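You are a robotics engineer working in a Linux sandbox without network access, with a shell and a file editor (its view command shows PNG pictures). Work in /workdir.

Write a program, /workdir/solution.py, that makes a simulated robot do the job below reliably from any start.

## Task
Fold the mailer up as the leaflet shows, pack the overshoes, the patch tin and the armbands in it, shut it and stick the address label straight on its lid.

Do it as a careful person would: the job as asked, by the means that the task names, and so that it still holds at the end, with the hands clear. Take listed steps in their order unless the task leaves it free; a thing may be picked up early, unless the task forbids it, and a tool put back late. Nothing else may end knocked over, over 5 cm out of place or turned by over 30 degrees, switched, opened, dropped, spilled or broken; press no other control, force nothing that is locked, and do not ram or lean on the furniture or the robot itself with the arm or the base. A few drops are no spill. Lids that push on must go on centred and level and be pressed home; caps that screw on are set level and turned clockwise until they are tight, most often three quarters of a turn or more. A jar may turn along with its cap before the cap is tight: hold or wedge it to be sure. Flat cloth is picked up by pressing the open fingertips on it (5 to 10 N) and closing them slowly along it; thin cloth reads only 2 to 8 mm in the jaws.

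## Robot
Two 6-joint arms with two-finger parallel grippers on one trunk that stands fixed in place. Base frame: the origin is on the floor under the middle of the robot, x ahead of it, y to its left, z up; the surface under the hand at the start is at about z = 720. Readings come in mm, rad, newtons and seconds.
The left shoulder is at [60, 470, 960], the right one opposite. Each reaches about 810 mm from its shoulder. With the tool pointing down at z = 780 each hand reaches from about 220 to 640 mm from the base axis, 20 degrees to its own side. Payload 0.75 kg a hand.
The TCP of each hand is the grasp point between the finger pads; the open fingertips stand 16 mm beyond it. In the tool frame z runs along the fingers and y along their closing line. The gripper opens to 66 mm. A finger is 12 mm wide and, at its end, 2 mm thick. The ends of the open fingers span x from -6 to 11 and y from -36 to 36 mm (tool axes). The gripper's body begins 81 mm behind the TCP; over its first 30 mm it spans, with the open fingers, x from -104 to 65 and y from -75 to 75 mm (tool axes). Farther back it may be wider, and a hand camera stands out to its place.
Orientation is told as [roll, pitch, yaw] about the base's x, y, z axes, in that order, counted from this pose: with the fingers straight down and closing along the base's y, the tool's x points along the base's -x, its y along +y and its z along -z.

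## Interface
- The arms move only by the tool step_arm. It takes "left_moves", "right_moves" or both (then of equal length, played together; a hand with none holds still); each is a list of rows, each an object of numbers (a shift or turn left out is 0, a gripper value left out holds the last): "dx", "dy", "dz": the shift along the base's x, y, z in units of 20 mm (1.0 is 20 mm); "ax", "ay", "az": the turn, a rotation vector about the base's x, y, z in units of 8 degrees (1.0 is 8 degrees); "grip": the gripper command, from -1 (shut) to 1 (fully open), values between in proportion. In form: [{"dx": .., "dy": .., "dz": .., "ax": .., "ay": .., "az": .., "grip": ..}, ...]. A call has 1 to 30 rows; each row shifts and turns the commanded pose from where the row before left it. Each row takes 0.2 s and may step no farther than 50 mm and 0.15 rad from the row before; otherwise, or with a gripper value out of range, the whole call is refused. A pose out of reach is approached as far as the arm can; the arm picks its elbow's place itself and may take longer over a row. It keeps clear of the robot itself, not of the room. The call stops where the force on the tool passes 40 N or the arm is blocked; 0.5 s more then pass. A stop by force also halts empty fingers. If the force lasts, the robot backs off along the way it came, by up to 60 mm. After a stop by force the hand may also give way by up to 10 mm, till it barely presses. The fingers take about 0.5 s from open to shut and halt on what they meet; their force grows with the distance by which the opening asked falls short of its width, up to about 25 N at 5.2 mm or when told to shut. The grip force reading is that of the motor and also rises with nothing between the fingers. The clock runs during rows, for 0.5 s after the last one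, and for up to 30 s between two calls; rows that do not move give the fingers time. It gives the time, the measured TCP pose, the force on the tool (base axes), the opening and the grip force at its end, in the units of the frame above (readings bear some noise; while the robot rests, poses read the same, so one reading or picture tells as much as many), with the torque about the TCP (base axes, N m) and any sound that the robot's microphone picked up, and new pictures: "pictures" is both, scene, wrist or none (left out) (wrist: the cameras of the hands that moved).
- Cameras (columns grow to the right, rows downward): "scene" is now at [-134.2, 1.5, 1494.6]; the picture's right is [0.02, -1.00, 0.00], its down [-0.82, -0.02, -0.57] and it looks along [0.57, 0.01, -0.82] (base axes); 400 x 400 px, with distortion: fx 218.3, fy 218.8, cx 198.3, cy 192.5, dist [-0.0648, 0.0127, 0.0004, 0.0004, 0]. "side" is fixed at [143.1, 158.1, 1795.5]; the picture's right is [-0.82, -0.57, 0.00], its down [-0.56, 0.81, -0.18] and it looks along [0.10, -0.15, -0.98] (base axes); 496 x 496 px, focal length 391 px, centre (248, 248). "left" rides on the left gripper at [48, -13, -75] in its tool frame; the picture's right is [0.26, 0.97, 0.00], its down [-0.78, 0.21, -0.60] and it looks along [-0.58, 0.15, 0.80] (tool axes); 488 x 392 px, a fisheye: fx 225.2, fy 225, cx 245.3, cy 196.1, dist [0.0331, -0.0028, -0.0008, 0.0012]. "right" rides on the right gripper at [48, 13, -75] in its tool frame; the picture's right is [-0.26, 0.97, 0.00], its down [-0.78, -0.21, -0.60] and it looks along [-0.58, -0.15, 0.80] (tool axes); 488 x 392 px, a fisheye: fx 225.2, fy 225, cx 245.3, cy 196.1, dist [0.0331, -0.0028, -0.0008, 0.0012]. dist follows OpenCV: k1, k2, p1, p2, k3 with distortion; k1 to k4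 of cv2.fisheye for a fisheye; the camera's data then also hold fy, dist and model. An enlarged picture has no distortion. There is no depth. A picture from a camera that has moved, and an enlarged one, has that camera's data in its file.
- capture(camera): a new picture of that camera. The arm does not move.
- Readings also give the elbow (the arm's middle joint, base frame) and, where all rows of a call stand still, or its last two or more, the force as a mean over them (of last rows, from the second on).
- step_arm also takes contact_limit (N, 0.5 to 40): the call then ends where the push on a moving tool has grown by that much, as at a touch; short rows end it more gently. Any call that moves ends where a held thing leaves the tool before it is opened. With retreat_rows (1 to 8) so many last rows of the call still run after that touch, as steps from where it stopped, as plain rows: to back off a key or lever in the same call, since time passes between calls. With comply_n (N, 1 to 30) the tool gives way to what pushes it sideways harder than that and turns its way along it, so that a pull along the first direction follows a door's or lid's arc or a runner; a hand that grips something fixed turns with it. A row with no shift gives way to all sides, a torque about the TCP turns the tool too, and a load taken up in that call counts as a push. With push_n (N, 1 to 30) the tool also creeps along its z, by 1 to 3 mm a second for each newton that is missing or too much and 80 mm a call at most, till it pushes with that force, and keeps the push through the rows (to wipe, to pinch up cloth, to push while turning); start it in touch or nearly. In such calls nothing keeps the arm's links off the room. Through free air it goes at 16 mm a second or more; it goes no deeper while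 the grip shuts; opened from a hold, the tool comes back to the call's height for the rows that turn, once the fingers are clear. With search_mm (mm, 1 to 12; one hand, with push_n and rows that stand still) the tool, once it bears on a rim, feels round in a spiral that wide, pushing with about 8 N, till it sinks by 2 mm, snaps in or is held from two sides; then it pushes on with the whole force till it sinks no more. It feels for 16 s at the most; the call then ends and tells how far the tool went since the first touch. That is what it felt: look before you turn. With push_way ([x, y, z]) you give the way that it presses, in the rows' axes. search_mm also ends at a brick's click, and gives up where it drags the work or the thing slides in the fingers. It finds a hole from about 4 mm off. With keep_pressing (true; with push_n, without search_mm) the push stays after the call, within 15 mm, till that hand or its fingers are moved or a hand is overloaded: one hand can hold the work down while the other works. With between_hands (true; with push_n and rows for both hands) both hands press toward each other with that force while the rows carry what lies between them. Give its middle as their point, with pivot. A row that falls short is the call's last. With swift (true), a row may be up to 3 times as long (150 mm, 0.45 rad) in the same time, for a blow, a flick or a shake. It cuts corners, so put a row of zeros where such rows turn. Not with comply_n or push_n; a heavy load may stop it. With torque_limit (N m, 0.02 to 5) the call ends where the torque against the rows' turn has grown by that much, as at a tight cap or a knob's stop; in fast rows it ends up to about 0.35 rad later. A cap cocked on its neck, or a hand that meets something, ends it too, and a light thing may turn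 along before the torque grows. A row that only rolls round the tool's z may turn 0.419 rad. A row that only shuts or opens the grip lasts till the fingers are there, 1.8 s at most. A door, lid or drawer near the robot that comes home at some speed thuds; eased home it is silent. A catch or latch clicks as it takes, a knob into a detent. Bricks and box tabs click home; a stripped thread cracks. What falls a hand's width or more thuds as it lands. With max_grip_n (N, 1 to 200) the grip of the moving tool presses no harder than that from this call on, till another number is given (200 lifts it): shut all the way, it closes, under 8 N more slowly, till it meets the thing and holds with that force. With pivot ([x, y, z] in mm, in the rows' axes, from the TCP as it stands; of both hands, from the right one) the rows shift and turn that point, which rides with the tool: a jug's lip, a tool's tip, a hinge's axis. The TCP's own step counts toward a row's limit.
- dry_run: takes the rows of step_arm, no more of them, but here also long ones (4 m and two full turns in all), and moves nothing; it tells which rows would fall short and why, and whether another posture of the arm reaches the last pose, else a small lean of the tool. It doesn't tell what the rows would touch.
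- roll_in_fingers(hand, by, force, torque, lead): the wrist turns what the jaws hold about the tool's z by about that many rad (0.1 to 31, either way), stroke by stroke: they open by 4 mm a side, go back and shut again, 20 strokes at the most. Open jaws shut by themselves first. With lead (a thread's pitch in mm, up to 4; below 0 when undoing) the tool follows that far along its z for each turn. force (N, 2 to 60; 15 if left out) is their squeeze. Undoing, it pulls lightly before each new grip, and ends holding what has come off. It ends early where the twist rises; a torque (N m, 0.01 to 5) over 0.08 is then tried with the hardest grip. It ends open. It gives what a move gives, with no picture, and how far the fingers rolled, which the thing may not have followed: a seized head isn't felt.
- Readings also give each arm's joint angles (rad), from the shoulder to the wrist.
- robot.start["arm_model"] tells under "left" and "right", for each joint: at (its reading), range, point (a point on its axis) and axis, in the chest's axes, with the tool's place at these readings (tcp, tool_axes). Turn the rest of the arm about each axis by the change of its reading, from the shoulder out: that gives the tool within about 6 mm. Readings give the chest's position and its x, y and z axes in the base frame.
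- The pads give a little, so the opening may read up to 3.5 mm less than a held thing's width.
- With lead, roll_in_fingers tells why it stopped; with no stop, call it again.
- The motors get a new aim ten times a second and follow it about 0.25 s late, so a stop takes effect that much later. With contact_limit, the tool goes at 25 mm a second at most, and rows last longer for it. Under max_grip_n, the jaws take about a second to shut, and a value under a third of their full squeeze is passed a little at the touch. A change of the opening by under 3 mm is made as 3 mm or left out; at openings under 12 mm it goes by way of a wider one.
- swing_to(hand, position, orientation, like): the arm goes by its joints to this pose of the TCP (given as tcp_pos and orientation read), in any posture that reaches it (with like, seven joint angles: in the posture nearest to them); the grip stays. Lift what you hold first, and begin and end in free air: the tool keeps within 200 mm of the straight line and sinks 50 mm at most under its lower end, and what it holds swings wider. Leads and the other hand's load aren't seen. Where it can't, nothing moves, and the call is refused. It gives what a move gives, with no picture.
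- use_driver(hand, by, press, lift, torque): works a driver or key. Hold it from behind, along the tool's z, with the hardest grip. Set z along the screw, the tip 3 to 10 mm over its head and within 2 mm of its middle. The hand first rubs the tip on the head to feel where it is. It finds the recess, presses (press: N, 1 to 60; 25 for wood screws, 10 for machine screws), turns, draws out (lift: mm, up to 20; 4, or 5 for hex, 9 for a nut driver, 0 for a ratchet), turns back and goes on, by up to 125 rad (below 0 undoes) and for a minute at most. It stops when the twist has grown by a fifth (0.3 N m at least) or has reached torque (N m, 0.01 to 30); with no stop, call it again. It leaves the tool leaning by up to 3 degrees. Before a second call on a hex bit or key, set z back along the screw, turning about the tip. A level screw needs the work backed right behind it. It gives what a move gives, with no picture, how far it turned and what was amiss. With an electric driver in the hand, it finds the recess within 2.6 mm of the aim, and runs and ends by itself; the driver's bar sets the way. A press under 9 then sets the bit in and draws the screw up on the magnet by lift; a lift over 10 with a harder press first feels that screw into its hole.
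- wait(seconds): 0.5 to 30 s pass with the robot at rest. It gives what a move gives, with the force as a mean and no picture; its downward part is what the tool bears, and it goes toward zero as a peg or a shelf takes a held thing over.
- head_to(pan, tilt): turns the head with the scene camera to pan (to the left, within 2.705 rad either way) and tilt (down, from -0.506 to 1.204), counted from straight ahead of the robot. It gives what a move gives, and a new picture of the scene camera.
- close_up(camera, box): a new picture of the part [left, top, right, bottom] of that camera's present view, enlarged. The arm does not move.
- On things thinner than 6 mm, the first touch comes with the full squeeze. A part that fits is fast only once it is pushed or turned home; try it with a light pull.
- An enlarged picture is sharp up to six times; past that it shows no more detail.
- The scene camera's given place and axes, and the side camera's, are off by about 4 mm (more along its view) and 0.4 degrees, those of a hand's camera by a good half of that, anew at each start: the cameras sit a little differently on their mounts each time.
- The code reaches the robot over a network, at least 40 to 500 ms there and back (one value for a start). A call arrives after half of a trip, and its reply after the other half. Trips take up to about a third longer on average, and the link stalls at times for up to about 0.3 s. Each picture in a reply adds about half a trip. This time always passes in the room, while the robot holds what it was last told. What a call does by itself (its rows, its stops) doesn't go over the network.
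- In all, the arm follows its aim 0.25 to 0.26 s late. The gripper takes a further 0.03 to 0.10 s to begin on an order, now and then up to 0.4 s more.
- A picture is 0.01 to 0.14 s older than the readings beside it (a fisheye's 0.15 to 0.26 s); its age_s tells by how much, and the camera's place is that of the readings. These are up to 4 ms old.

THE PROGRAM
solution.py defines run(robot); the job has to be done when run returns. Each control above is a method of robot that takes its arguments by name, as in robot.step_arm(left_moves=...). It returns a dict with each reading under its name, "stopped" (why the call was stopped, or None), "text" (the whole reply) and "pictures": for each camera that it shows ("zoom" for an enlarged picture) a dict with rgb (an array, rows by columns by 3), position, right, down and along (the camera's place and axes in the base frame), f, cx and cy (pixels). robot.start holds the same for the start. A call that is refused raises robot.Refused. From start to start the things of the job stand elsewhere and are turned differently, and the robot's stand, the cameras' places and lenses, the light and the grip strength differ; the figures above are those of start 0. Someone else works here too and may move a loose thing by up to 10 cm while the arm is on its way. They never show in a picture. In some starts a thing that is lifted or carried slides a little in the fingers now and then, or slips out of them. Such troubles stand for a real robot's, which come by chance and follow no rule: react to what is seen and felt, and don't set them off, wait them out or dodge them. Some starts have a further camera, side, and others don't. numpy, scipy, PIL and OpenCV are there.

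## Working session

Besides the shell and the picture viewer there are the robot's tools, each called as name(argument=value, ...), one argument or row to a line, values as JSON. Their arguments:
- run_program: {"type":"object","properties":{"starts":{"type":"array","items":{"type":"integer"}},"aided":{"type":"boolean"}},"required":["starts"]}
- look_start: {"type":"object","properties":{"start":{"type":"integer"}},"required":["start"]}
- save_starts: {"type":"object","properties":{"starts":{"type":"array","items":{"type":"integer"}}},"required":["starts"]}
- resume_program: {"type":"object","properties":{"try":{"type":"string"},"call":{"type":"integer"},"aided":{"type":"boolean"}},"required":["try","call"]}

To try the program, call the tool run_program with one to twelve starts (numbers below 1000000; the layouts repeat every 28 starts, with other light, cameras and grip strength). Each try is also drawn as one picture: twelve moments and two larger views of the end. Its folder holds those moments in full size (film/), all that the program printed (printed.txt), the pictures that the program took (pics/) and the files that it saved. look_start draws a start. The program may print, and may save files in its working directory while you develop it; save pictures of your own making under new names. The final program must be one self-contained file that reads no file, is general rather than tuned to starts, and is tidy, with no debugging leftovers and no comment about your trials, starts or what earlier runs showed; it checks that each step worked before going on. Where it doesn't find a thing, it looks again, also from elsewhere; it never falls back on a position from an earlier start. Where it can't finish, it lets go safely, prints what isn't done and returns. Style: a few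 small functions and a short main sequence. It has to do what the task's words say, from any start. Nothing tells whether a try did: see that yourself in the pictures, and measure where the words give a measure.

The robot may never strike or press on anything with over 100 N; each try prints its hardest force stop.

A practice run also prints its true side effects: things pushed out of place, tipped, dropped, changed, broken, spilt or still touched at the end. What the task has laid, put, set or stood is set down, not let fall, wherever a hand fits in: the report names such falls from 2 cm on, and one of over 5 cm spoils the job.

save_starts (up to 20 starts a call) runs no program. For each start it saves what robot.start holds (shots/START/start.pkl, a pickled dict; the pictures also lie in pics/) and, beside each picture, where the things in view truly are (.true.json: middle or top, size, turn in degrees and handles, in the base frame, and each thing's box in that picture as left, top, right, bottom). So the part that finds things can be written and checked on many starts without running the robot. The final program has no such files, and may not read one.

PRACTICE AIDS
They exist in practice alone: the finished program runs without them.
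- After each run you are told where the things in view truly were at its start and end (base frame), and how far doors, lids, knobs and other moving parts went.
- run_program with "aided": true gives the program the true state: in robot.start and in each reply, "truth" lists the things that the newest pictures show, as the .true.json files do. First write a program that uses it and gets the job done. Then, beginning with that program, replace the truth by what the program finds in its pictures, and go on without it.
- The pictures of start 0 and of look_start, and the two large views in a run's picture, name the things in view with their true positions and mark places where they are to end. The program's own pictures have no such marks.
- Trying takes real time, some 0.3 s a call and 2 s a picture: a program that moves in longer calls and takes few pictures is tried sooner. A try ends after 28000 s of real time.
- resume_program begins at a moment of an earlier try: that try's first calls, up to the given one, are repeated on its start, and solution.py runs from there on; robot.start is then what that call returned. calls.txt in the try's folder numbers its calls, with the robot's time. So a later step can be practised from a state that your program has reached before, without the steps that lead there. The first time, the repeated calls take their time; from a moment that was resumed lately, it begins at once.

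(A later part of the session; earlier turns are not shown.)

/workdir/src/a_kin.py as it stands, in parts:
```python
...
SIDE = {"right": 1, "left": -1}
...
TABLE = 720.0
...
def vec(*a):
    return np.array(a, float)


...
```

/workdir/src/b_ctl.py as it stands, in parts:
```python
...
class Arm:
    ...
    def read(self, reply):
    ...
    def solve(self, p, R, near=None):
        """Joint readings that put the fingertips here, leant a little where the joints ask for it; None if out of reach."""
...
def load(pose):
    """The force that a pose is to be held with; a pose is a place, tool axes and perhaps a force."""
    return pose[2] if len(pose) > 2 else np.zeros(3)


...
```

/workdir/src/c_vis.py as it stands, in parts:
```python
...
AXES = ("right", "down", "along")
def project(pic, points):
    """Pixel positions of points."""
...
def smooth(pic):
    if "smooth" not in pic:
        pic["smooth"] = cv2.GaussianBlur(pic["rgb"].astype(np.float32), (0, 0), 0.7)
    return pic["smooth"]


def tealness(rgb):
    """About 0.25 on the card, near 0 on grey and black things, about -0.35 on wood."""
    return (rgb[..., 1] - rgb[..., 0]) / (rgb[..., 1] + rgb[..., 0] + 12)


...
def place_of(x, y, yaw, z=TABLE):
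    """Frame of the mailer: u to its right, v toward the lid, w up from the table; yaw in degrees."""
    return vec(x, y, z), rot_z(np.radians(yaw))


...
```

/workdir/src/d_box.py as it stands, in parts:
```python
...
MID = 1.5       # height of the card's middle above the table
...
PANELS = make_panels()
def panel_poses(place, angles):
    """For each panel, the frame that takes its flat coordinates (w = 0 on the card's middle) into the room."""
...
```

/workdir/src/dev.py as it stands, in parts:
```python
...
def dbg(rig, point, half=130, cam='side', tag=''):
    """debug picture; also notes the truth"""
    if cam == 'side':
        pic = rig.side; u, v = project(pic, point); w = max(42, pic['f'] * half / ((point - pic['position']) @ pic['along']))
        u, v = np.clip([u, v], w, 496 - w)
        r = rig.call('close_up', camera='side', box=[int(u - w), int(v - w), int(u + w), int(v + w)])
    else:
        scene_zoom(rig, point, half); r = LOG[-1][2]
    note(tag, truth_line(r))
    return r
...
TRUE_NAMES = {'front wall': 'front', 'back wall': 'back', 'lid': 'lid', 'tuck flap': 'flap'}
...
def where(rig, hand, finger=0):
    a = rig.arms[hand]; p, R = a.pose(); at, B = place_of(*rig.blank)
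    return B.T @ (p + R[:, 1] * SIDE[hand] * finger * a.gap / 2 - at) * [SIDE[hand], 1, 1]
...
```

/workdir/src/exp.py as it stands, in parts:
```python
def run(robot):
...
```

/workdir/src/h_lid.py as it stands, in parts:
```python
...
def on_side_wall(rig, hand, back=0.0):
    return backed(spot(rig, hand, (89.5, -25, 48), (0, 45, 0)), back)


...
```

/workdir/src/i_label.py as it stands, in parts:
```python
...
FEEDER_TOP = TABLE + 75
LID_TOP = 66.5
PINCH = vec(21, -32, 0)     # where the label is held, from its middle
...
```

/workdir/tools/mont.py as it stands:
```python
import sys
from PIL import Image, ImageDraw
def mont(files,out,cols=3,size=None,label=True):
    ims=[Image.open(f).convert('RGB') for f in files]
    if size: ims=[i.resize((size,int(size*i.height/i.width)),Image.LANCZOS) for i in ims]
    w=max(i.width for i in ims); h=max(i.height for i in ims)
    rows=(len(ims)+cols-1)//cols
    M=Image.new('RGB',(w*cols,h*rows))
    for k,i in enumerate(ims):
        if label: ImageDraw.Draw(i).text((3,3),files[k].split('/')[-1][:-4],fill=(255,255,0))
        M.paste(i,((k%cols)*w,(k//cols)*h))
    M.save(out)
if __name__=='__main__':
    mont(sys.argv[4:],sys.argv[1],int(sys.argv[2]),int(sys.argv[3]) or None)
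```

resume_program(
  try="081_start9",
  call=453,
  aided=true,
)

```text
start 9: the program ran to its end; ended at 1132 s after 191 calls; force stops 0; side effects: none; picture: runs/085_start9/film.png
truly, at the start (base frame, mm): mailer middle [333.0, 29.0, 721.0], turned -91.0 degrees; overshoes middle [394.0, 490.0, 737.0], turned 93.0 degrees; mailer inside top [337.0, 29.0, 723.0], turned -91.0 degrees; patch tin middle [415.0, 392.0, 737.0], turned 9.0 degrees; armbands middle [418.0, 314.0, 737.0], turned 14.0 degrees; address label middle [368.0, -263.0, 795.0], turned -118.0 degrees; mailer front wall middle [247.0, 30.0, 721.0], turned to 0.0 degrees (shut 90.0, open 0.0); mailer right front ear middle [247.0, -83.0, 721.0], turned to -0.0 degrees (shut 90.0, open 0.0); small order board middle [408.0, 406.0, 724.0], turned 9.0 degrees; mailer right outer wall middle [331.0, -96.0, 721.0], turned to -0.0 degrees (shut 90.0, open 0.0); mailer back wall middle [418.0, 29.0, 721.0], turned to -0.0 degrees (shut 90.0, open 0.0); mailer left front ear middle [250.0, 144.0, 721.0], turned to -0.0 degrees (shut 90.0, open 0.0); mailer left outer wall middle [334.0, 154.0, 721.0], turned to -0.0 degrees (shut 90.0, open 0.0); mailer right wall top middle [331.0, -130.0, 721.0], turned to 0.0 degrees (shut 90.0, open 0.0); mailer right back ear middle [416.0, -85.0, 721.0], turned to 0.0 degrees (shut 90.0, open 0.0); mailer left wall top middle [334.0, 189.0, 721.0], turned to 0.0 degrees (shut 90.0, open 0.0)
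truly, at the end (base frame, mm): mailer middle [389.0, 2.0, 721.0], turned -91.0 degrees; overshoes middle [393.0, -28.0, 731.0], turned -1.0 degrees; mailer inside top [393.0, 2.0, 723.0], turned -91.0 degrees; patch tin middle [389.0, -30.0, 748.0], turned -60.0 degrees; armbands middle [386.0, 35.0, 731.0], turned 1.0 degrees; address label middle [392.0, -18.0, 784.0], turned -94.0 degrees; label feeder middle [406.0, -283.0, 757.0], turned -119.0 degrees; mailer right wall top middle [388.0, -89.0, 785.0], turned to 85.8 degrees (shut 90.0, open 0.0); mailer left wall top middle [390.0, 92.0, 785.0], turned to 81.6 degrees (shut 90.0, open 0.0); mailer right outer wall middle [388.0, -92.0, 753.0], turned to 89.6 degrees (shut 90.0, open 0.0); mailer left front ear middle [359.0, 92.0, 752.0], turned to 89.5 degrees (shut 90.0, open 0.0); mailer left outer wall middle [390.0, 95.0, 753.0], turned to 89.6 degrees (shut 90.0, open 0.0); mailer right lid wing middle [390.0, -81.0, 759.0], turned to 89.1 degrees (shut 90.0, open 0.0); mailer left lid wing middle [391.0, 84.0, 759.0], turned to 89.1 degrees (shut 90.0, open 0.0); mailer left inner wall middle [390.0, 88.0, 755.0], turned to 97.7 degrees (shut 90.0, open 0.0); mailer right inner wall middle [388.0, -85.0, 754.0], turned to 93.5 degrees (shut 90.0, open 0.0)
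truly, parts that move: mailer front wall turns from 90 (shut) to 0 (open) degrees: 0 at the start, 0 to 91 on the way, 89.3 at the end; mailer right front ear turns from 90 (shut) to 0 (open) degrees: -0 at the start, -0 to -0 on the way, -0 at the end; mailer right outer wall turns from 90 (shut) to 0 (open) degrees: -0 at the start, -0 to 90 on the way, 89.6 at the end; mailer back wall turns from 90 (shut) to 0 (open) degrees: -0 at the start, -0 to 91.2 on the way, 91.1 at the end; mailer left front ear turns from 90 (shut) to 0 (open) degrees: -0 at the start, -0 to 89.5 on the way, 89.5 at the end; mailer left outer wall turns from 90 (shut) to 0 (open) degrees: -0 at the start, -0 to 89.7 on the way, 89.6 at the end; mailer right wall top turns from 90 (shut) to 0 (open) degrees: 0 at the start, 0 to 86 on the way, 85.8 at the end; mailer right back ear turns from 90 (shut) to 0 (open) degrees: 0 at the start, 0 to 0 on the way, 0 at the end
cp packed 515
cp wings 573
cp shut 599
```

```bash
cd /workdir; sh tools/last.sh 'leant' | cut -c1-170; d=runs/$(ls runs|tail -1); python3 tools/mont.py /tmp/m.png 3 360 $(ls $d/pics/*.png | tail -6)
```

```text
runs/085_start9
[454] overshoes [394.0, 490.0, 737.0] 93.0 0
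[460] grasp 93.45329902007329 [1.1 -0.7 -0.7] 47.0 [-0.2 -2.1 -0.7 0.4 0.2 -0.5]
[463] look Lfrea=90 Linwa=98 Lliwi=2 Louwa=90 Lwato=82 bawa=90 frwa=90 @400,9,721,-91
[469] laid [-25.8 3.5 11.7] [-11.4 19.1 10.7] 47.0 | Rinwa=95 Rouwa=90 Rwato=84
[475] patch tin [415.0, 392.0, 737.0] 9.0 0
[481] grasp 69.45329902007329 [0.6 -0.4 -1. ] 46.1 [-0.6 -2.4 -0.2 0.2 0.2 -0.3]
[484] look Rinwa~ Rouwa~ Rwato~
[489] laid [-28.1 -0.6 22.5] [5.3 -7.4 9.1] 46.1 | Rinwa=95 Rouwa=90 Rwato=84
[495] armbands [418.0, 314.0, 737.0] 14.0 0
[500] grasp 14.453299020073288 [2.7 -1.8 1.1] 34.8 [-0.3 -2.2 -0.3 0.4 0.4 -0.7]
[503] look Rinwa~ Rouwa~ Rwato~
[508] laid [34.8 -0.5 10.4] [-7.6 11. 12.6] 34.8 | Rinwa=95 Rouwa=90
[515] look bawa~ Rinwa~ Rouwa~
[515] CHECKPOINT packed
[520] side taken [82.5 -19.7 58.3] [11.9 21. 17.3] 8.7 | Rinwa=96 Rouwa=90 Rwato=85 bawa=90 @413,17,725,-89 tilt 2
[522] look Louwa~ Linwa~
[526] flap taken [60.4 56.7 207. ] [-11.3 6.1 2.7] 1.7 | Lliwi=2 @412,14,724,-89 tilt 2
[530] flap bent [58.2 34.3 145.6] [-6.7 4. 7.8] 1.7 | Linwa=98 Lliwi=-12 li=2 tufl=138 @415,10,723,-91 tilt 1
[537] look tufl=80 Lliwi~ Linwa~ @413,10,722,-90
[542] wing [45.5 30.3 115.6] [-6.8 5.8 4. ] 0.0 | Linwa=97 Lliwi=149 Louwa=90 Rinwa=94 li=-3
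[547] look li=-1 Lliwi~ Linwa~ Louwa~
[556] side taken [87.2 -24.3 49.8] [0.4 -6. 10.1] 8.4 | Linwa=98 Lliwi=87 Louwa=90 @404,6,721,-91
[558] look Rwato~ Rouwa~
[563] wing [42.6 34.8 117.2] [-5.1 -5.6 5.1] 0.0 | Rliwi=152 Rwato=86 li=-3
[568] look li=-1 Rliwi~ Rwato~
[573] look Rliwi=89 Rouwa=90 Rwato=86 frwa~ Rinwa~ bawa~ tufl~ @406,6,721,-91
[573] CHECKPOINT wings
[578] 10 [1.4 40.6 145.2] [-1.7 -2.3 4.8] 38.9 | Rinwa=94 bawa=91 frwa=90 li=10 tufl=118
[580] 25 [1.7 21.7 118. ] [16.7 22.1 4.3] 36.8 | li=32 tufl=130
[582] 40 [1.8 6.5 103.3] [12.5 20.6 2.5] 36.8 | li=51 tufl=128
[584] 52 [1.9 -2.4 89.1] [11.5 21.4 0. ] 37.1 | li=66 tufl=125
[586] 61 [2.9 -6.1 79.3] [10.9 21.8 -0.5] 37.1 | Lliwi=89 li=76 @407,4,721,-91
[588] 68 [3.1 -6.5 76.9] [6.7 11.8 3. ] 37.1 | li=78
[590] opened [-0. -9.4 84.8] [-10.7 -19.5 3.1] 66.1 | li=68 tufl=104 @393,5,721,-91
[591] CLEAR work:279<shut_lid:1286 {'R rail-flap': 0}
[593] pressed [0. -14.5 62.7] [2.5 1.8 12.1] 66.1 | li=91 tufl=88
[594] CLEAR lift:783<shut_lid:1289 {'R rail-flap': 2}
[595] free [-0.4 -14.3 138.5] [10.2 17.3 -3.6] 65.8 | @389,2,721,-91
[597] CLEAR leave:713<shut_lid:1291 swing {'R finger-flap': 0}
[599] look Linwa~ tufl~ li~ bawa~ frwa~
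[599] CHECKPOINT shut
[606] CLEAR take_label:1328 {'R finger-label': 4, 'R finger-label feeder': 3}
[608] CLEAR work:279<take_label:1330 {'R finger-label': -1}
[615] over [([390.0, -16.0, 808.0], -95.0, 24, [794.0, 822.0])] bawa=91 frwa=89 li=91 tufl=88
[617] down [([390.0, -18.0, 790.0], -95.0, 8, [782.0, 797.0])] 
[624] free [([392.0, -18.0, 786.0], -95.0, 5, [783.0, 789.0])] 
[642] done [([392.0, -18.0, 784.0], -94.0, 3, [782.0, 786.0])] Linwa=98
[644] later [([392.0, -18.0, 784.0], -94.0, 3, [782.0, 786.0])] 
```

View /tmp/m.png

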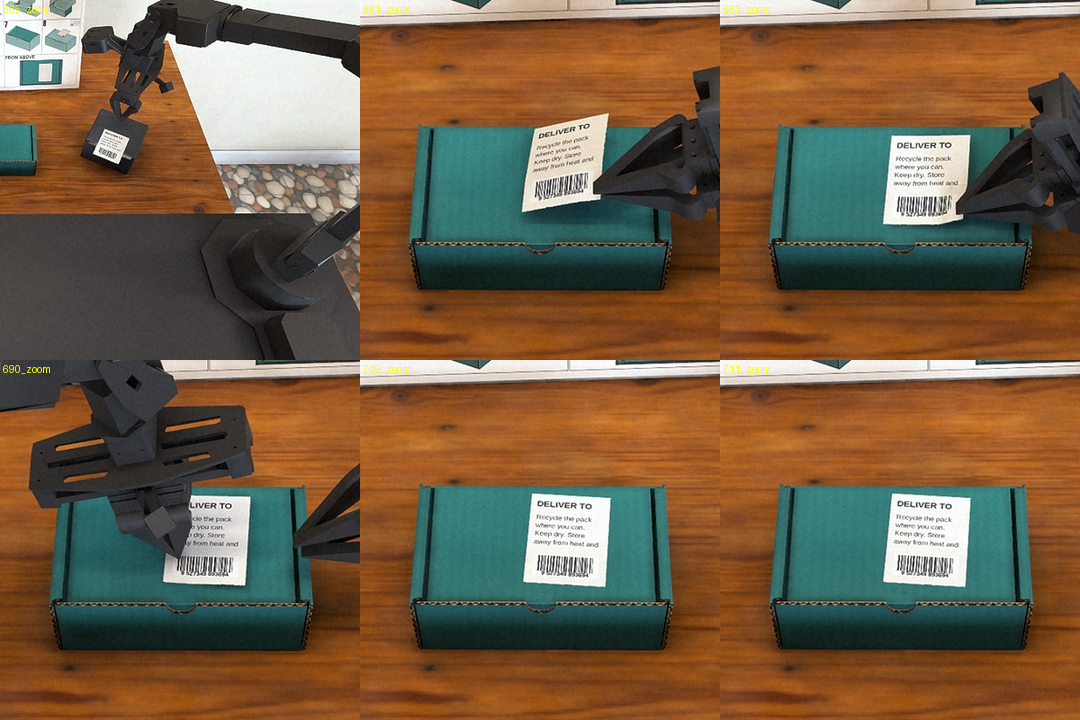

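```bash
cd /workdir
sed -i 's/(89.5, -25, 48)/(89.5, -20, 51)/' src/h_lid.py; sed -i 's/LID_TOP = 66.5/LID_TOP = 65.0/' src/i_label.py
python3 - <<'EOF'
import pickle,cv2,numpy as np
ims=[]
for r in ('076','077','078','079','085'):
    L=pickle.load(open(f'runs/{r}_start9/looks.pkl','rb'))
    print(r,len(L),[l['where'].split(':')[0] for l in L])
    if r in('077','079','085'):
      for l in L:
        im=cv2.resize(l['pics'][0]['rgb'],(260,260),interpolation=cv2.INTER_AREA); cv2.putText(im,r+' '+l['where'].split(':')[0],(2,250),0,.4,(255,255,0),1); ims.append(im)
ims=ims[:36]
while len(ims)%6: ims.append(ims[0]*0)
cv2.imwrite('/tmp/m.png',np.vstack([np.hstack(ims[i:i+6]) for i in range(0,len(ims),6)])[...,::-1])
EOF
```

```text
076 6 ['', 'raise_back_wall', 'raise_back_wall', 'raise_back_wall', 'raise_back_wall', 'crease_back_wall']
077 19 ['', 'raise_back_wall', 'pry', 'pry', 'raise_back_wall', 'raise_back_wall', 'crease_back_wall', 'lift_front_wall', 'pry', 'lift_front_wall', 'lift_front_wall', 'raise_front_wall', 'fold_back_ear', 'fold_ear', 'fold_back_ear', 'fold_ear', 'fold_sides', 'fold_ear', 'raise_side']
078 7 ['', 'raise_side', 'roll_side', 'second_side', 'second_side', 'fold_ear', 'raise_side']
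079 8 ['', 'roll_side', 'roll_side', 'second_side', 'second_side', 'fold_ear', 'roll_side', 'roll_side']
085 11 ['pack', 'pack', 'pack', '', 'close_mailer', 'crease_flap', 'fold_wing', 'close_mailer', 'fold_wing', 'close_mailer', 'shut_lid']
```

View /tmp/m.png

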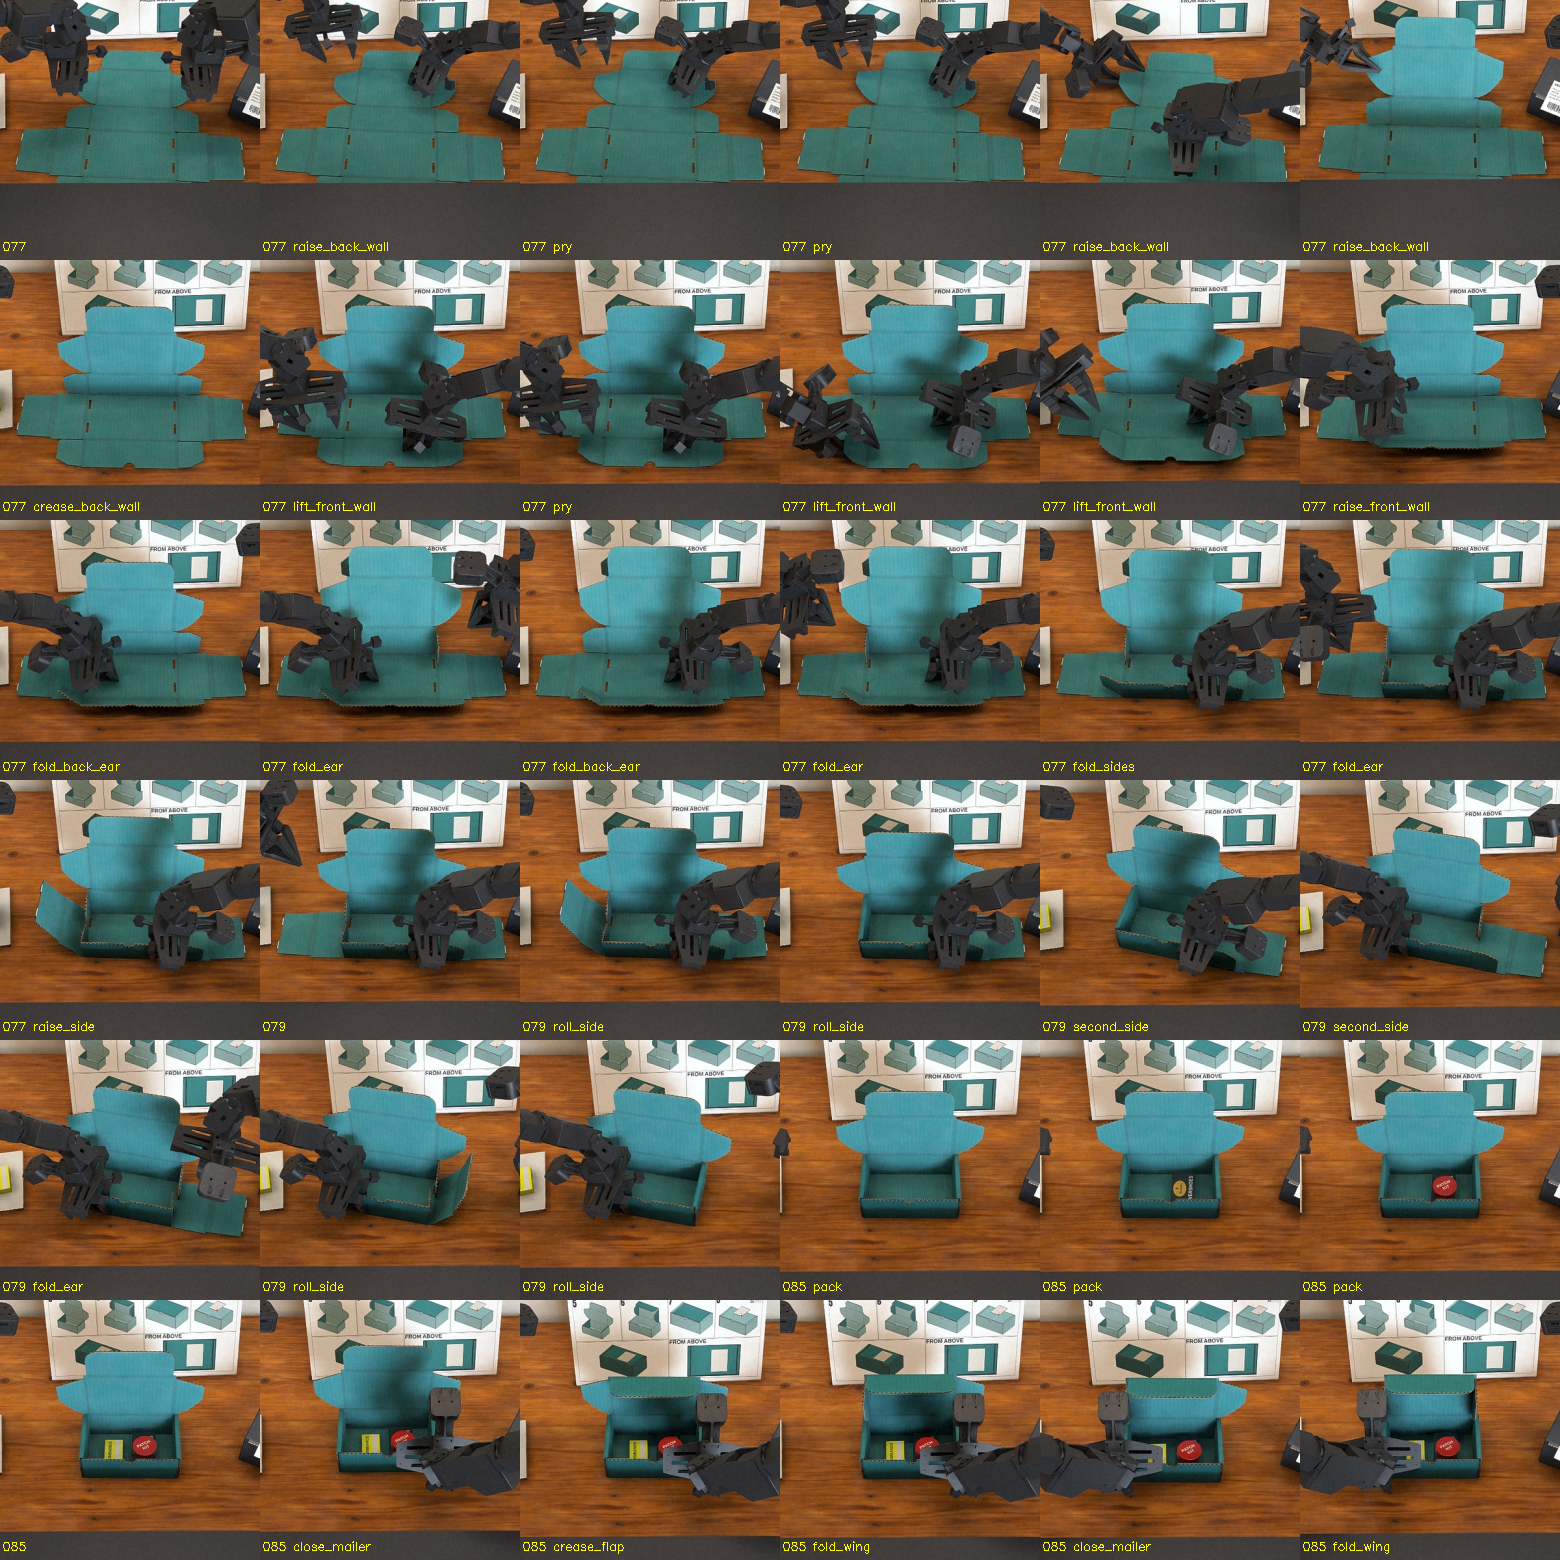

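```bash
cd /workdir/src && mv i_label.py j_label.py && mv h_lid.py i_lid.py && mv g_pack.py h_pack.py && mv f_sides.py g_sides.py && mv e_fold.py f_fold.py && cat > e_look.py <<'EOF'
# ---------------------------------------------------------------- seeing how the mailer stands

def cut_edges(name):
    """The sides of a panel that are cuts and not creases."""
    outline = np.array(PANELS[name][3], float)
    creases = [(point, axis) for own, (parent, point, axis, _) in PANELS.items() if parent and name in (own, parent)]
    sides = np.stack([outline, np.roll(outline, -1, 0)], 1)
    return sides[[all(np.abs((side - point) @ [axis[1], axis[0]]).max() > 0.1 for point, axis in creases) for side in sides]]


CUTS = {name: cut_edges(name).reshape(-1, 2) for name in PANELS}


def draw_mailer(pic, place, angles):
    """Where a picture would show the card's faces, at twice its size; cut edges show the card's core."""
    shapes = []
    for name, (p, R) in panel_poses(place_of(*place), angles).items():
        face, cuts = np.array(PANELS[name][3]) @ R[:, :2].T + p, CUTS[name] @ R[:, :2].T + p
        sight = face.mean(0) - pic["position"]
        shapes.append((sight @ pic["along"], len(face), np.vstack([face - MID * np.sign(sight @ R[:, 2]) * R[:, 2], cuts])))
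    shapes.sort(key=lambda shape: -shape[0])
    pixels = np.round(16 * (2 * project(pic, np.vstack([shape[2] for shape in shapes])) + 0.5)).astype(np.int32)
    image = np.zeros(2 * np.array(pic["rgb"].shape[:2]), np.uint8)
    for depth, corners, points in shapes:
        own, pixels = pixels[:len(points)], pixels[len(points):]
        cv2.polylines(image, list(own[corners:].reshape(-1, 2, 2)), False, 0, max(1, round(5 * pic["f"] / depth)), shift=4)
        cv2.fillPoly(image, [own[:corners]], 255, shift=4)
    return image


def as_seen_in(other, pic, image):
    """An image that belongs to another picture from the same place, redrawn for this picture."""
    rows, columns = np.indices(pic["rgb"].shape[:2])
    rays = np.stack([(columns - pic["cx"]) / pic["f"], (rows - pic["cy"]) / pic["f"], np.ones_like(rows)], -1)
    at = project(other, other["position"] + 1000 * rays @ np.array([pic[k] for k in AXES]))
    return cv2.remap(image, at.astype(np.float32), None, cv2.INTER_LINEAR)


def card_in(rig, pic):
    """Where a picture shows card, and where it tells anything: not on the black arms or the leaflet's drawings."""
    rgb = smooth(pic)
    teal = tealness(rgb)
    dark = (np.abs(teal + 0.02) < 0.11) & (rgb[..., 1] < 0.8 * np.percentile(rgb[teal < -0.2][:, 0], 60))
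    hidden = cv2.dilate(cv2.morphologyEx(np.uint8(dark), cv2.MORPH_OPEN, np.ones((5, 5))), np.ones((5, 5)))
    return np.float32(teal > 0.07), np.float32(1 - np.maximum(hidden, as_seen_in(rig.leaflet, pic, rig.drawings)))


class Sight:
    """A picture of the mailer, to be explained by its place and the angles of some of its creases."""

    def __init__(self, rig, pic, names):
        self.pic, self.names, self.angles = pic, names, rig.angles
        self.card, self.known = card_in(rig, pic)
        self.guess = np.r_[rig.blank, [rig.angles.get(name, 0.0) for name in names]]
        self.spread = np.r_[20, 20, 8, [10] * len(names)]
        self.pixel = (vec(*rig.blank[:2], TABLE) - pic["position"]) @ pic["along"] / pic["f"]

    def misfit(self, x, coarse):
        drawn = draw_mailer(self.pic, x[:3], {**self.angles, **dict(zip(self.names, x[3:]))})
        off = (cv2.resize(drawn, self.card.shape[::-1], interpolation=cv2.INTER_AREA) / np.float32(255) - self.card) * self.known
        off = cv2.GaussianBlur(cv2.resize(off, None, fx=1 / coarse, fy=1 / coarse, interpolation=cv2.INTER_AREA), (0, 0), 1.0)
        return np.r_[off.ravel() * np.float32(coarse * self.pixel / 3), np.float32((x - self.guess) / self.spread)]

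    def cost(self, x, coarse=1):
        off = self.misfit(x, coarse)
        return off @ off

    def refine(self, x, levels, count):
        """Fit the first few values, from coarse to fine."""
        for coarse in levels:
            off = self.misfit(x, coarse)
            steps = np.diag(np.r_[1, 1, 0.4, [1.5] * len(self.names)])[:count] * coarse**0.7
            slope = np.stack([self.misfit(x + step, coarse) - self.misfit(x - step, coarse) for step in steps]) / 2
            for _ in range(3):
                x = x - np.clip(np.linalg.solve(slope @ slope.T, slope @ off), -4, 4) @ steps
                off = self.misfit(x, coarse)
        return x

    def scan(self, x, k):
        """Try a crease at every angle."""
        return min((np.r_[x[:k], angle, x[k + 1:]] for angle in np.r_[x[k], -10:130:5]), key=lambda x: self.cost(x, 2))


def explain(rig, pic, unsure):
    names = list(unsure) + [name for name in ("back", "front") if rig.angles.get(name, 0) > 5 and name not in unsure]
    sight = Sight(rig, pic, names)
    fits = []
    for levels in ((), (20, 20, 10, 10, 5)):
        x = sight.refine(sight.guess, levels, 3)
        for k in range(len(unsure)):
            x = sight.scan(x, 3 + k)
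        fits.append(sight.refine(x, (4, 2, 2), len(x)))
    x = sight.refine(min(fits, key=sight.cost), (1,), len(x))
    return x[:3], dict(zip(names, x[3:])), sight.cost(x), sight
EOF
cd ..; cat > tools/seetest.py <<'EOF'
"""replay stored looks through the tracker: seetest.py run..."""
import sys,glob,time
CHECK=False
for f in sorted(glob.glob('/workdir/src/[a-z]_*.py'))+['/workdir/src/dev.py']: exec(open(f).read())
class R: pass
rig=R()
L0=pickle.load(open('/workdir/runs/085_start9/looks.pkl','rb'))[-1]
pic=L0['pics'][0]; rig.leaflet=pic
m=np.uint8(tealness(smooth(pic))>0.05); m[135:]=0; rig.drawings=cv2.dilate(m,np.ones((5,5)))
ims=[]; rng=np.random.default_rng(0)
for r in sys.argv[1:]:
    for l in pickle.load(open(glob.glob(f'/workdir/runs/{r}_*')[0]+'/looks.pkl','rb')):
        A=dict(l['angles']); fresh={TRUE_NAMES[n[7:]] for n,t in l['truth'].items() if 'now' in t}
        if r=='085': A.update({f'{h} back ear':90 for h in SIDE})
        unsure=[k for k in A if abs(A[k]-l['before'][1].get(k,0))>8 or k in ('left wing',) and l['where'].startswith('pry')][:3]
        rig.blank=l['blank']+rng.normal(0,1,3)*[6,6,2]; rig.angles={k:v+(rng.normal()*25 if k in unsure else rng.normal()*4 if k in('back','front') and v>5 else 0) for k,v in A.items()}
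        t=time.time(); x,a,c,s=explain(rig,l['pics'][0],unsure); t=time.time()-t
        print(r,l['where'][:14].ljust(14),x-l['blank'],round(c),' '.join(f"{k}{'' if k in fresh else '~'} {A[k]:.0f}>{v:.0f}" for k,v in a.items()),f'{t:.1f}s')
        d=cv2.resize(draw_mailer(s.pic,x,{**A,**a}),(400,400),interpolation=cv2.INTER_AREA)/255
        im=l['pics'][0]['rgb']*(0.4+0.4*s.known[...,None]); off=(d-s.card)*s.known
        im[off>0.5]=(255,0,0); im[off<-0.5]=(0,255,0); ims.append(np.uint8(im))
ims=ims[::max(1,len(ims)//12)][:12]
while len(ims)%4: ims.append(ims[0]*0)
cv2.imwrite('/tmp/m.png',np.vstack([np.hstack(ims[i:i+4]) for i in range(0,len(ims),4)])[...,::-1])
EOF
python3 tools/seetest.py 077 079 085
```

```text
077                [-0.8 -0.5 -0.3] 45  0.2s
077 raise_back_wal [-0.5 -0.7 -0.3] 58  0.2s
077 pry:796<raise_ [-0.4 -0.6 -0.3] 68 left wing 0>-3 0.2s
077 pry:796<raise_ [-0.4 -0.7 -0.3] 50 left wing 17>17 0.3s
077 raise_back_wal [-0.6 -0.5 -0.4] 39  0.2s
077 raise_back_wal [ 2.1 -0.6  0.1] 40 left wing -0>1 back 51>50 0.3s
077 crease_back_wa [-0.1  0.1 -0.5] 59 back~ 86>83 0.2s
077 lift_front_wal [ 0.4 -0.  -0.4] 24 back 84>84 0.2s
077 pry:796<lift_f [ 0.2  0.2 -0.4] 25 left front ear 24>27 left wing 2>1 back 84>84 0.3s
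077 lift_front_wal [ 0.2  0.  -0.2] 26 back 82>82 0.2s
077 lift_front_wal [-0.7  0.1 -0.2] 36 back 82>82 front 16>16 0.2s
077 raise_front_wa [-0.3  0.1 -0.1] 27 back 81>81 front 47>48 0.2s
077 fold_back_ear: [-0.   0.  -0.2] 34 back 81>81 front 47>48 0.2s
077 fold_ear:956<f [-0.4  0.3 -0.4] 51 back 66>66 front 47>49 0.3s
077 fold_back_ear: [-0.2 -0.2 -0.2] 25 back 66>66 front 47>48 0.3s
077 fold_ear:956<f [-0.2 -0.5 -0. ] 31 back 66>66 front 47>48 0.2s
077 fold_sides:110 [ 0.9 -0.4 -0.1] 67 back 70>71 front 84>84 0.2s
077 fold_ear:956<f [ 0.5 -0.4 -0. ] 64 back 70>71 front 84>83 0.2s
077 raise_side:105 [ 2.  -0.4 -0.7] 62 left top~ 20>6 left outer~ 94>48 back 77>78 front 83>82 0.5s
079                [ 0.6 -0.2 -0. ] 63 back 86>85 front 84>83 0.2s
079 roll_side:1074 [ 2.2 -0.3 -0.8] 55 left top~ 13>21 left outer~ 51>46 back 86>86 front 83>82 0.4s
079 roll_side:1103 [ 1.8  0.4 -0.6] 37 left inner 98>97 left top~ 82>52 left outer 90>91 back 88>88 front 87>85 0.4s
079 second_side:11 [ 1.3 -0.4 -0.6] 25 back 88>88 front 88>87 0.2s
079 second_side:11 [ 3.   0.5 -1.1] 47 back 88>89 front 89>87 0.2s
079 fold_ear:958<s [ 3.   0.5 -1.3] 44 back 88>90 front 90>88 0.2s
079 roll_side:1074 [ 3.3 -0.2 -0.7] 62 right top~ 46>36 right back ear~ 113>88 right outer~ 91>48 back 88>89 front 90>87 0.4s
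079 roll_side:1103 [ 3.9 -0.7 -0.3] 187 right inner 95>120 right top~ 84>83 right back ear~ 90>110 back 89>91 front 90>87 0.4s
085 pack:1190      [ 3.3  0.  -0.1] 20 back 90>90 front 90>88 0.2s
085 pack:1190      [ 3.1  0.1 -0.1] 148 back 90>90 front 90>89 0.2s
085 pack:1190      [ 3.5  0.  -0. ] 246 back 90>90 front 90>89 0.2s
085                [ 3.3  0.  -0. ] 411 back~ 90>90 front 90>104 0.2s
085 close_mailer:1 [ 4.4 -1.1 -1.2] 284 back 90>90 front 91>92 0.2s
085 crease_flap:12 [ 2.8 -0.7 -0. ] 308 left wing~ -12>-6 back 90>91 front 90>108 0.3s
085 fold_wing:1258 [4.  0.4 0.7] 338 left wing~ 149>170 back 89>91 front 90>93 0.3s
085 close_mailer:1 [2.8 0.3 0.1] 326 left wing 87>55 back 89>91 front 90>107 0.3s
085 fold_wing:1258 [ 2.8  0.4 -0. ] 300 right wing~ 152>141 back 89>91 front 90>92 0.3s
085 close_mailer:1 [4.3 0.1 0.1] 468 right wing 89>90 back~ 89>91 front~ 90>102 0.3s
085 shut_lid:1292< [ 2.5 -0.2 -0.2] 20 lid~ 91>80 flap~ 88>87 back~ 91>95 front~ 89>87 0.4s
```

View /tmp/m.png

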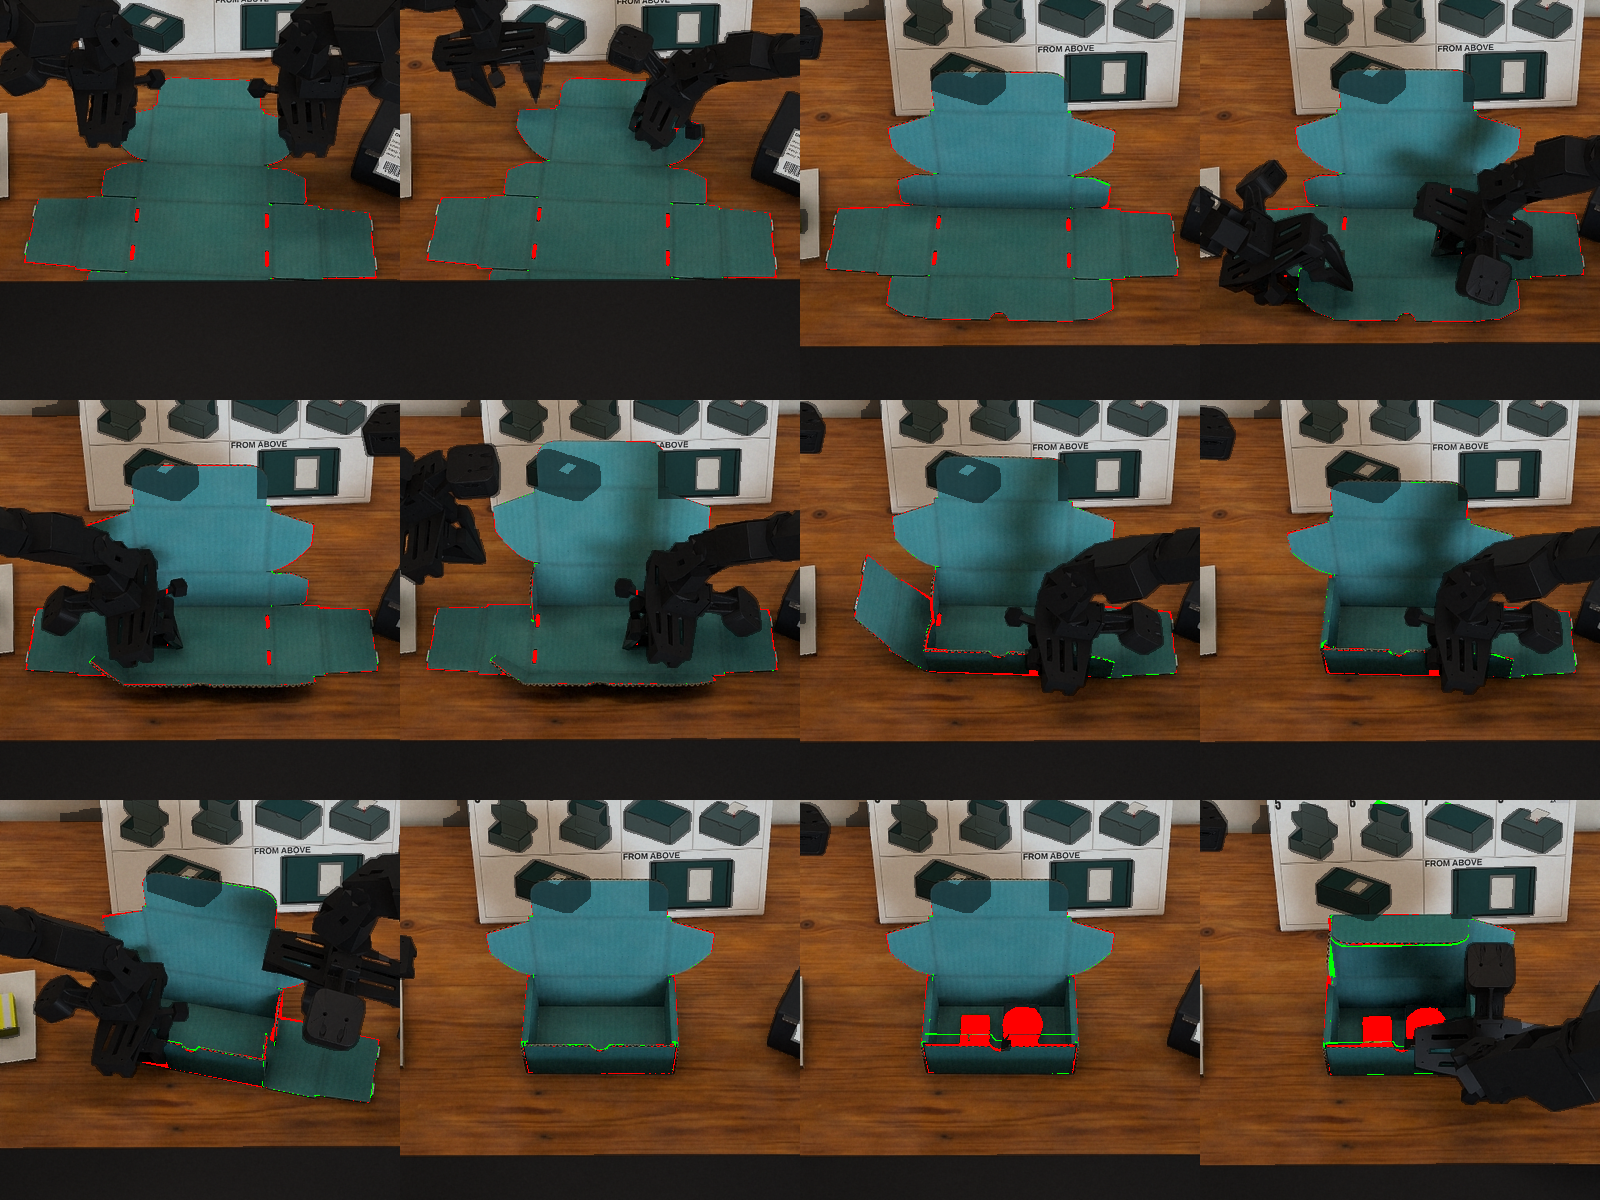

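```bash
cd /workdir && cat > /tmp/z.py <<'EOF'
import sys,glob,time
CHECK=False
for f in sorted(glob.glob('/workdir/src/[a-z]_*.py'))+['/workdir/src/dev.py']: exec(open(f).read())
L=pickle.load(open('/workdir/runs/085_start9/looks.pkl','rb'))
out=[]
for l in (L[0],L[-1]):
    pic=l['pics'][0]; A=dict(l['angles']); A.update({f'{h} back ear':90 for h in SIDE})
    x0,y0,k=110,170,7
    im=cv2.resize(np.uint8(255*(pic['rgb'][y0:y0+120,x0:x0+110]/255)**0.6),None,fx=k,fy=k,interpolation=cv2.INTER_NEAREST)
    for n,(p,R) in panel_poses(place_of(*l['blank']),A).items():
        if n in('front','back','left outer','left top','lid'):
            for w in (-1.5,1.5):
                P=np.c_[PANELS[n][3],np.full(len(PANELS[n][3]),w)]@R.T+p
                cv2.polylines(im,[np.int32((project(pic,P)-[x0,y0]+.5)*k)],True,(255,255,0) if w<0 else (255,0,255),1)
    out.append(im); print(l['blank'],[(n,t['centre'],t.get('pivot')) for n,t in l['truth'].items() if n in('mailer','mailer front wall','mailer back wall')])
    print(pic['rgb'][266:282,170].tolist())
cv2.imwrite('/tmp/m.png',np.hstack(out)[...,::-1])
EOF
python3 /tmp/z.py
```

```text
[397.1  10.6 -90.2] [('mailer', [400.0, 9.0, 721.0], None), ('mailer front wall', [346.0, 9.0, 753.0], [346.0, 9.0, 721.0]), ('mailer back wall', [455.0, 8.0, 753.0], [454.0, 8.0, 721.0])]
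[[17, 37, 34], [16, 36, 34], [14, 32, 30], [13, 31, 28], [17, 35, 32], [19, 35, 32], [23, 35, 30], [23, 23, 16], [64, 46, 31], [83, 49, 29], [80, 43, 18], [88, 47, 18], [100, 57, 23], [108, 63, 26], [108, 60, 23], [101, 52, 16]]
[386.1   4.3 -90.2] [('mailer', [389.0, 2.0, 721.0], None)]
[[28, 66, 71], [28, 66, 67], [27, 65, 63], [23, 57, 58], [21, 51, 52], [22, 47, 47], [21, 43, 42], [19, 39, 37], [16, 34, 32], [13, 32, 29], [12, 32, 28], [13, 32, 28], [13, 32, 27], [15, 31, 28], [10, 28, 23], [11, 27, 22]]
```

View /tmp/m.png

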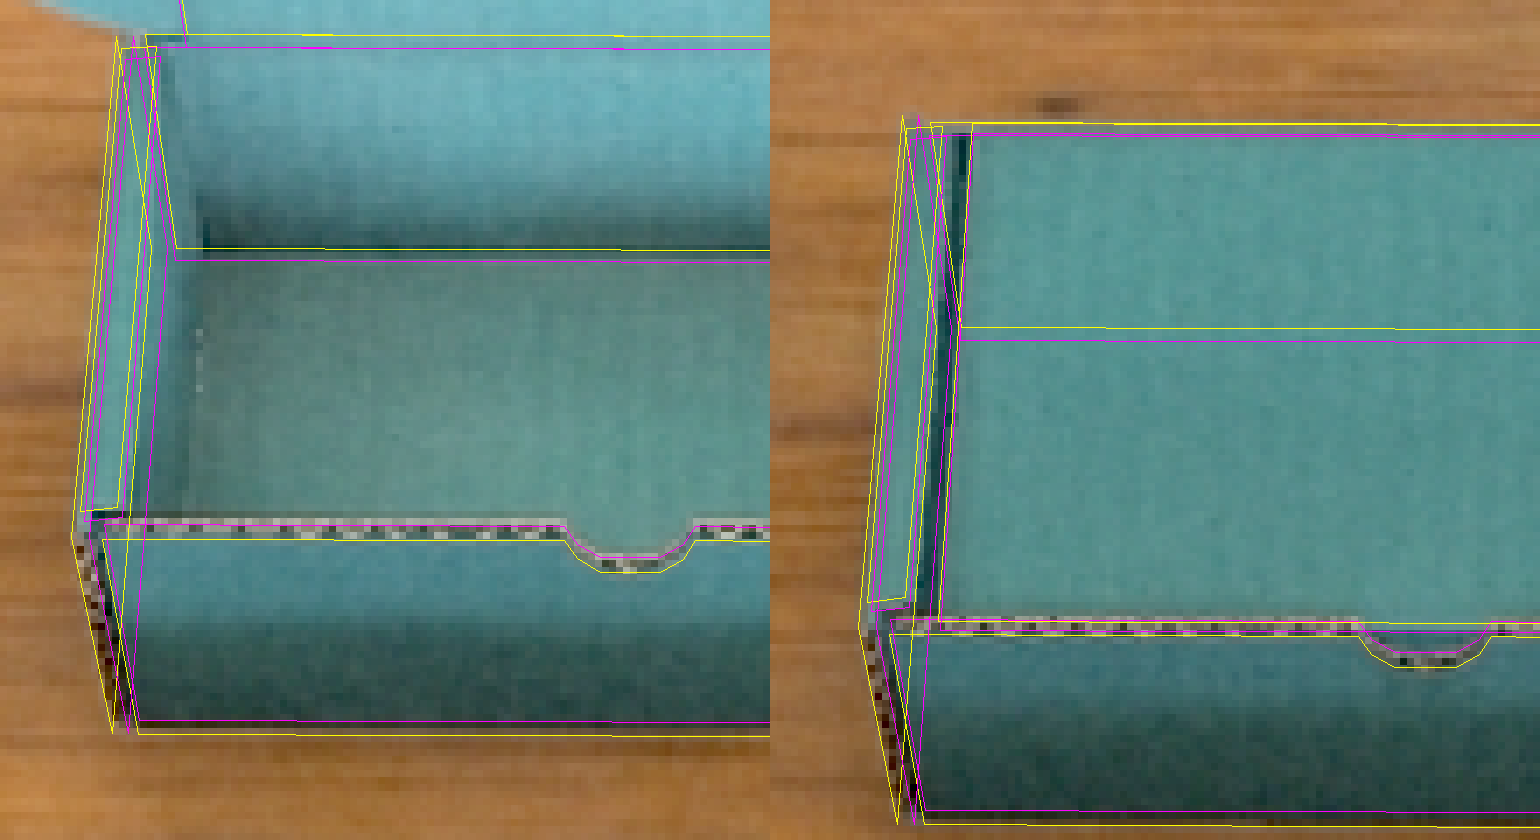

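```bash
cd /workdir && python3 - <<'EOF'
p='src/e_look.py'; s=open(p).read()
a=s.index('def card_in'); b=s.index('class Sight')
s=s[:a]+'''def card_in(rig, pic):
    """Where a picture shows card, and where it tells anything: not on the black arms or the leaflet's drawings."""
    rgb, near = smooth(pic), np.ones((5, 5))
    teal, green = tealness(rgb), rgb[..., 1] - rgb[..., 0]
    card = np.uint8(teal > 0.07)
    edge = cv2.morphologyEx(card, cv2.MORPH_GRADIENT, near)
    card = np.where(edge, 2 * green > cv2.dilate(green, near) + cv2.erode(green, near), card)
    dark = (np.abs(teal + 0.02) < 0.11) & (rgb[..., 1] < 0.8 * np.percentile(rgb[teal < -0.2][:, 0], 60))
    hidden = cv2.dilate(cv2.morphologyEx(np.uint8(dark), cv2.MORPH_OPEN, near), near)
    return np.float32(card), np.float32(1 - np.maximum(hidden, as_seen_in(rig.leaflet, pic, rig.drawings)))


'''+s[b:]
s=s.replace('if rig.angles.get(name, 0) > 5 and name not in unsure]','if rig.angles.get(name, 0) > 5 and name not in unsure and rig.angles.get("right inner", 0) < 80]')
open(p,'w').write(s)
EOF
python3 tools/seetest.py 077 079 085 | cut -c1-130
```

```text
077                [-0.2 -0.4 -0.3] 39  0.2s
077 raise_back_wal [-0.2 -0.5 -0.3] 45  0.1s
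077 pry:796<raise_ [-0.2 -0.3 -0.4] 55 left wing 0>-3 0.2s
077 pry:796<raise_ [ 0.  -0.6 -0.2] 42 left wing 17>17 0.2s
077 raise_back_wal [ 0.2 -0.6 -0.3] 36  0.2s
077 raise_back_wal [ 2.3 -0.6  0.1] 57 left wing -0>-2 back 51>51 0.2s
077 crease_back_wa [-0.4  0.1 -0.5] 47 back~ 86>83 0.2s
077 lift_front_wal [-0.3 -0.1 -0.3] 25 back 84>83 0.2s
077 pry:796<lift_f [-0.3  0.1 -0.4] 27 left front ear 24>26 left wing 2>2 back 84>83 0.3s
077 lift_front_wal [-0.2 -0.2 -0.2] 25 back 82>82 0.2s
077 lift_front_wal [-0.6  0.1 -0.1] 38 back 82>82 front 16>17 0.2s
077 raise_front_wa [-0.   0.2 -0.1] 27 back 81>81 front 47>48 0.2s
077 fold_back_ear: [-0.2  0.  -0.1] 30 back 81>81 front 47>48 0.2s
077 fold_ear:956<f [-0.1  0.1 -0.3] 55 back 66>66 front 47>48 0.2s
077 fold_back_ear: [-0.5 -0.  -0.3] 25 back 66>67 front 47>48 0.2s
077 fold_ear:956<f [-0.2 -0.3 -0.2] 29 back 66>66 front 47>48 0.2s
077 fold_sides:110 [ 0.3 -0.3 -0.2] 50 back 70>71 front 84>85 0.2s
077 fold_ear:956<f [-0.2 -0.2 -0.1] 38 back 70>71 front 84>84 0.2s
077 raise_side:105 [ 0.7 -0.4 -0.6] 50 left top~ 20>2 left outer~ 94>50 back 77>77 front 83>83 0.4s
079                [-0.1 -0.2 -0. ] 53 back 86>84 front 84>83 0.2s
079 roll_side:1074 [ 0.9 -0.4 -0.6] 54 left top~ 13>16 left outer~ 51>49 back 86>86 front 83>82 0.3s
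079 roll_side:1103 [ 0.7 -0.  -0.4] 33 left inner 98>90 left top~ 82>56 left outer 90>90 back 88>88 front 87>86 0.4s
079 second_side:11 [ 0.1 -0.5 -0.4] 22 back 88>88 front 88>87 0.2s
079 second_side:11 [ 1.4  0.5 -0.7] 40 back 88>89 front 89>89 0.2s
079 fold_ear:958<s [ 1.2  0.3 -0.9] 39 back 88>89 front 90>89 0.2s
079 roll_side:1074 [ 1.8 -0.1 -0.4] 55 right top~ 46>32 right back ear~ 113>89 right outer~ 91>49 back 88>89 front 90>88 0.4s
079 roll_side:1103 [10.2 -3.8  0.5] 392 right inner 95>118 right top~ 84>79 right back ear~ 90>95 0.4s
085 pack:1190      [2.4 0.  0. ] 90  0.2s
085 pack:1190      [-8.3  0.3 -0.2] 602  0.2s
085 pack:1190      [ 2.3  0.1 -0.1] 249  0.1s
085                [ 2.7 -0.  -0. ] 360  0.1s
085 close_mailer:1 [ 0.4 -1.  -1.9] 323  0.2s
085 crease_flap:12 [-5.8 -0.2 -2.6] 542 left wing~ -12>14 0.2s
085 fold_wing:1258 [2.4 0.8 1.1] 322 left wing~ 149>172 0.2s
085 close_mailer:1 [-0.6  0.5 -0.6] 335 left wing 87>62 0.2s
085 fold_wing:1258 [ 3.6  0.1 -1.1] 297 right wing~ 152>141 0.2s
085 close_mailer:1 [-1.2  0.2 -0.6] 620 right wing 89>88 0.2s
085 shut_lid:1292< [-3.  0. -0.] 91 lid~ 91>84 flap~ 88>94 0.3s
```

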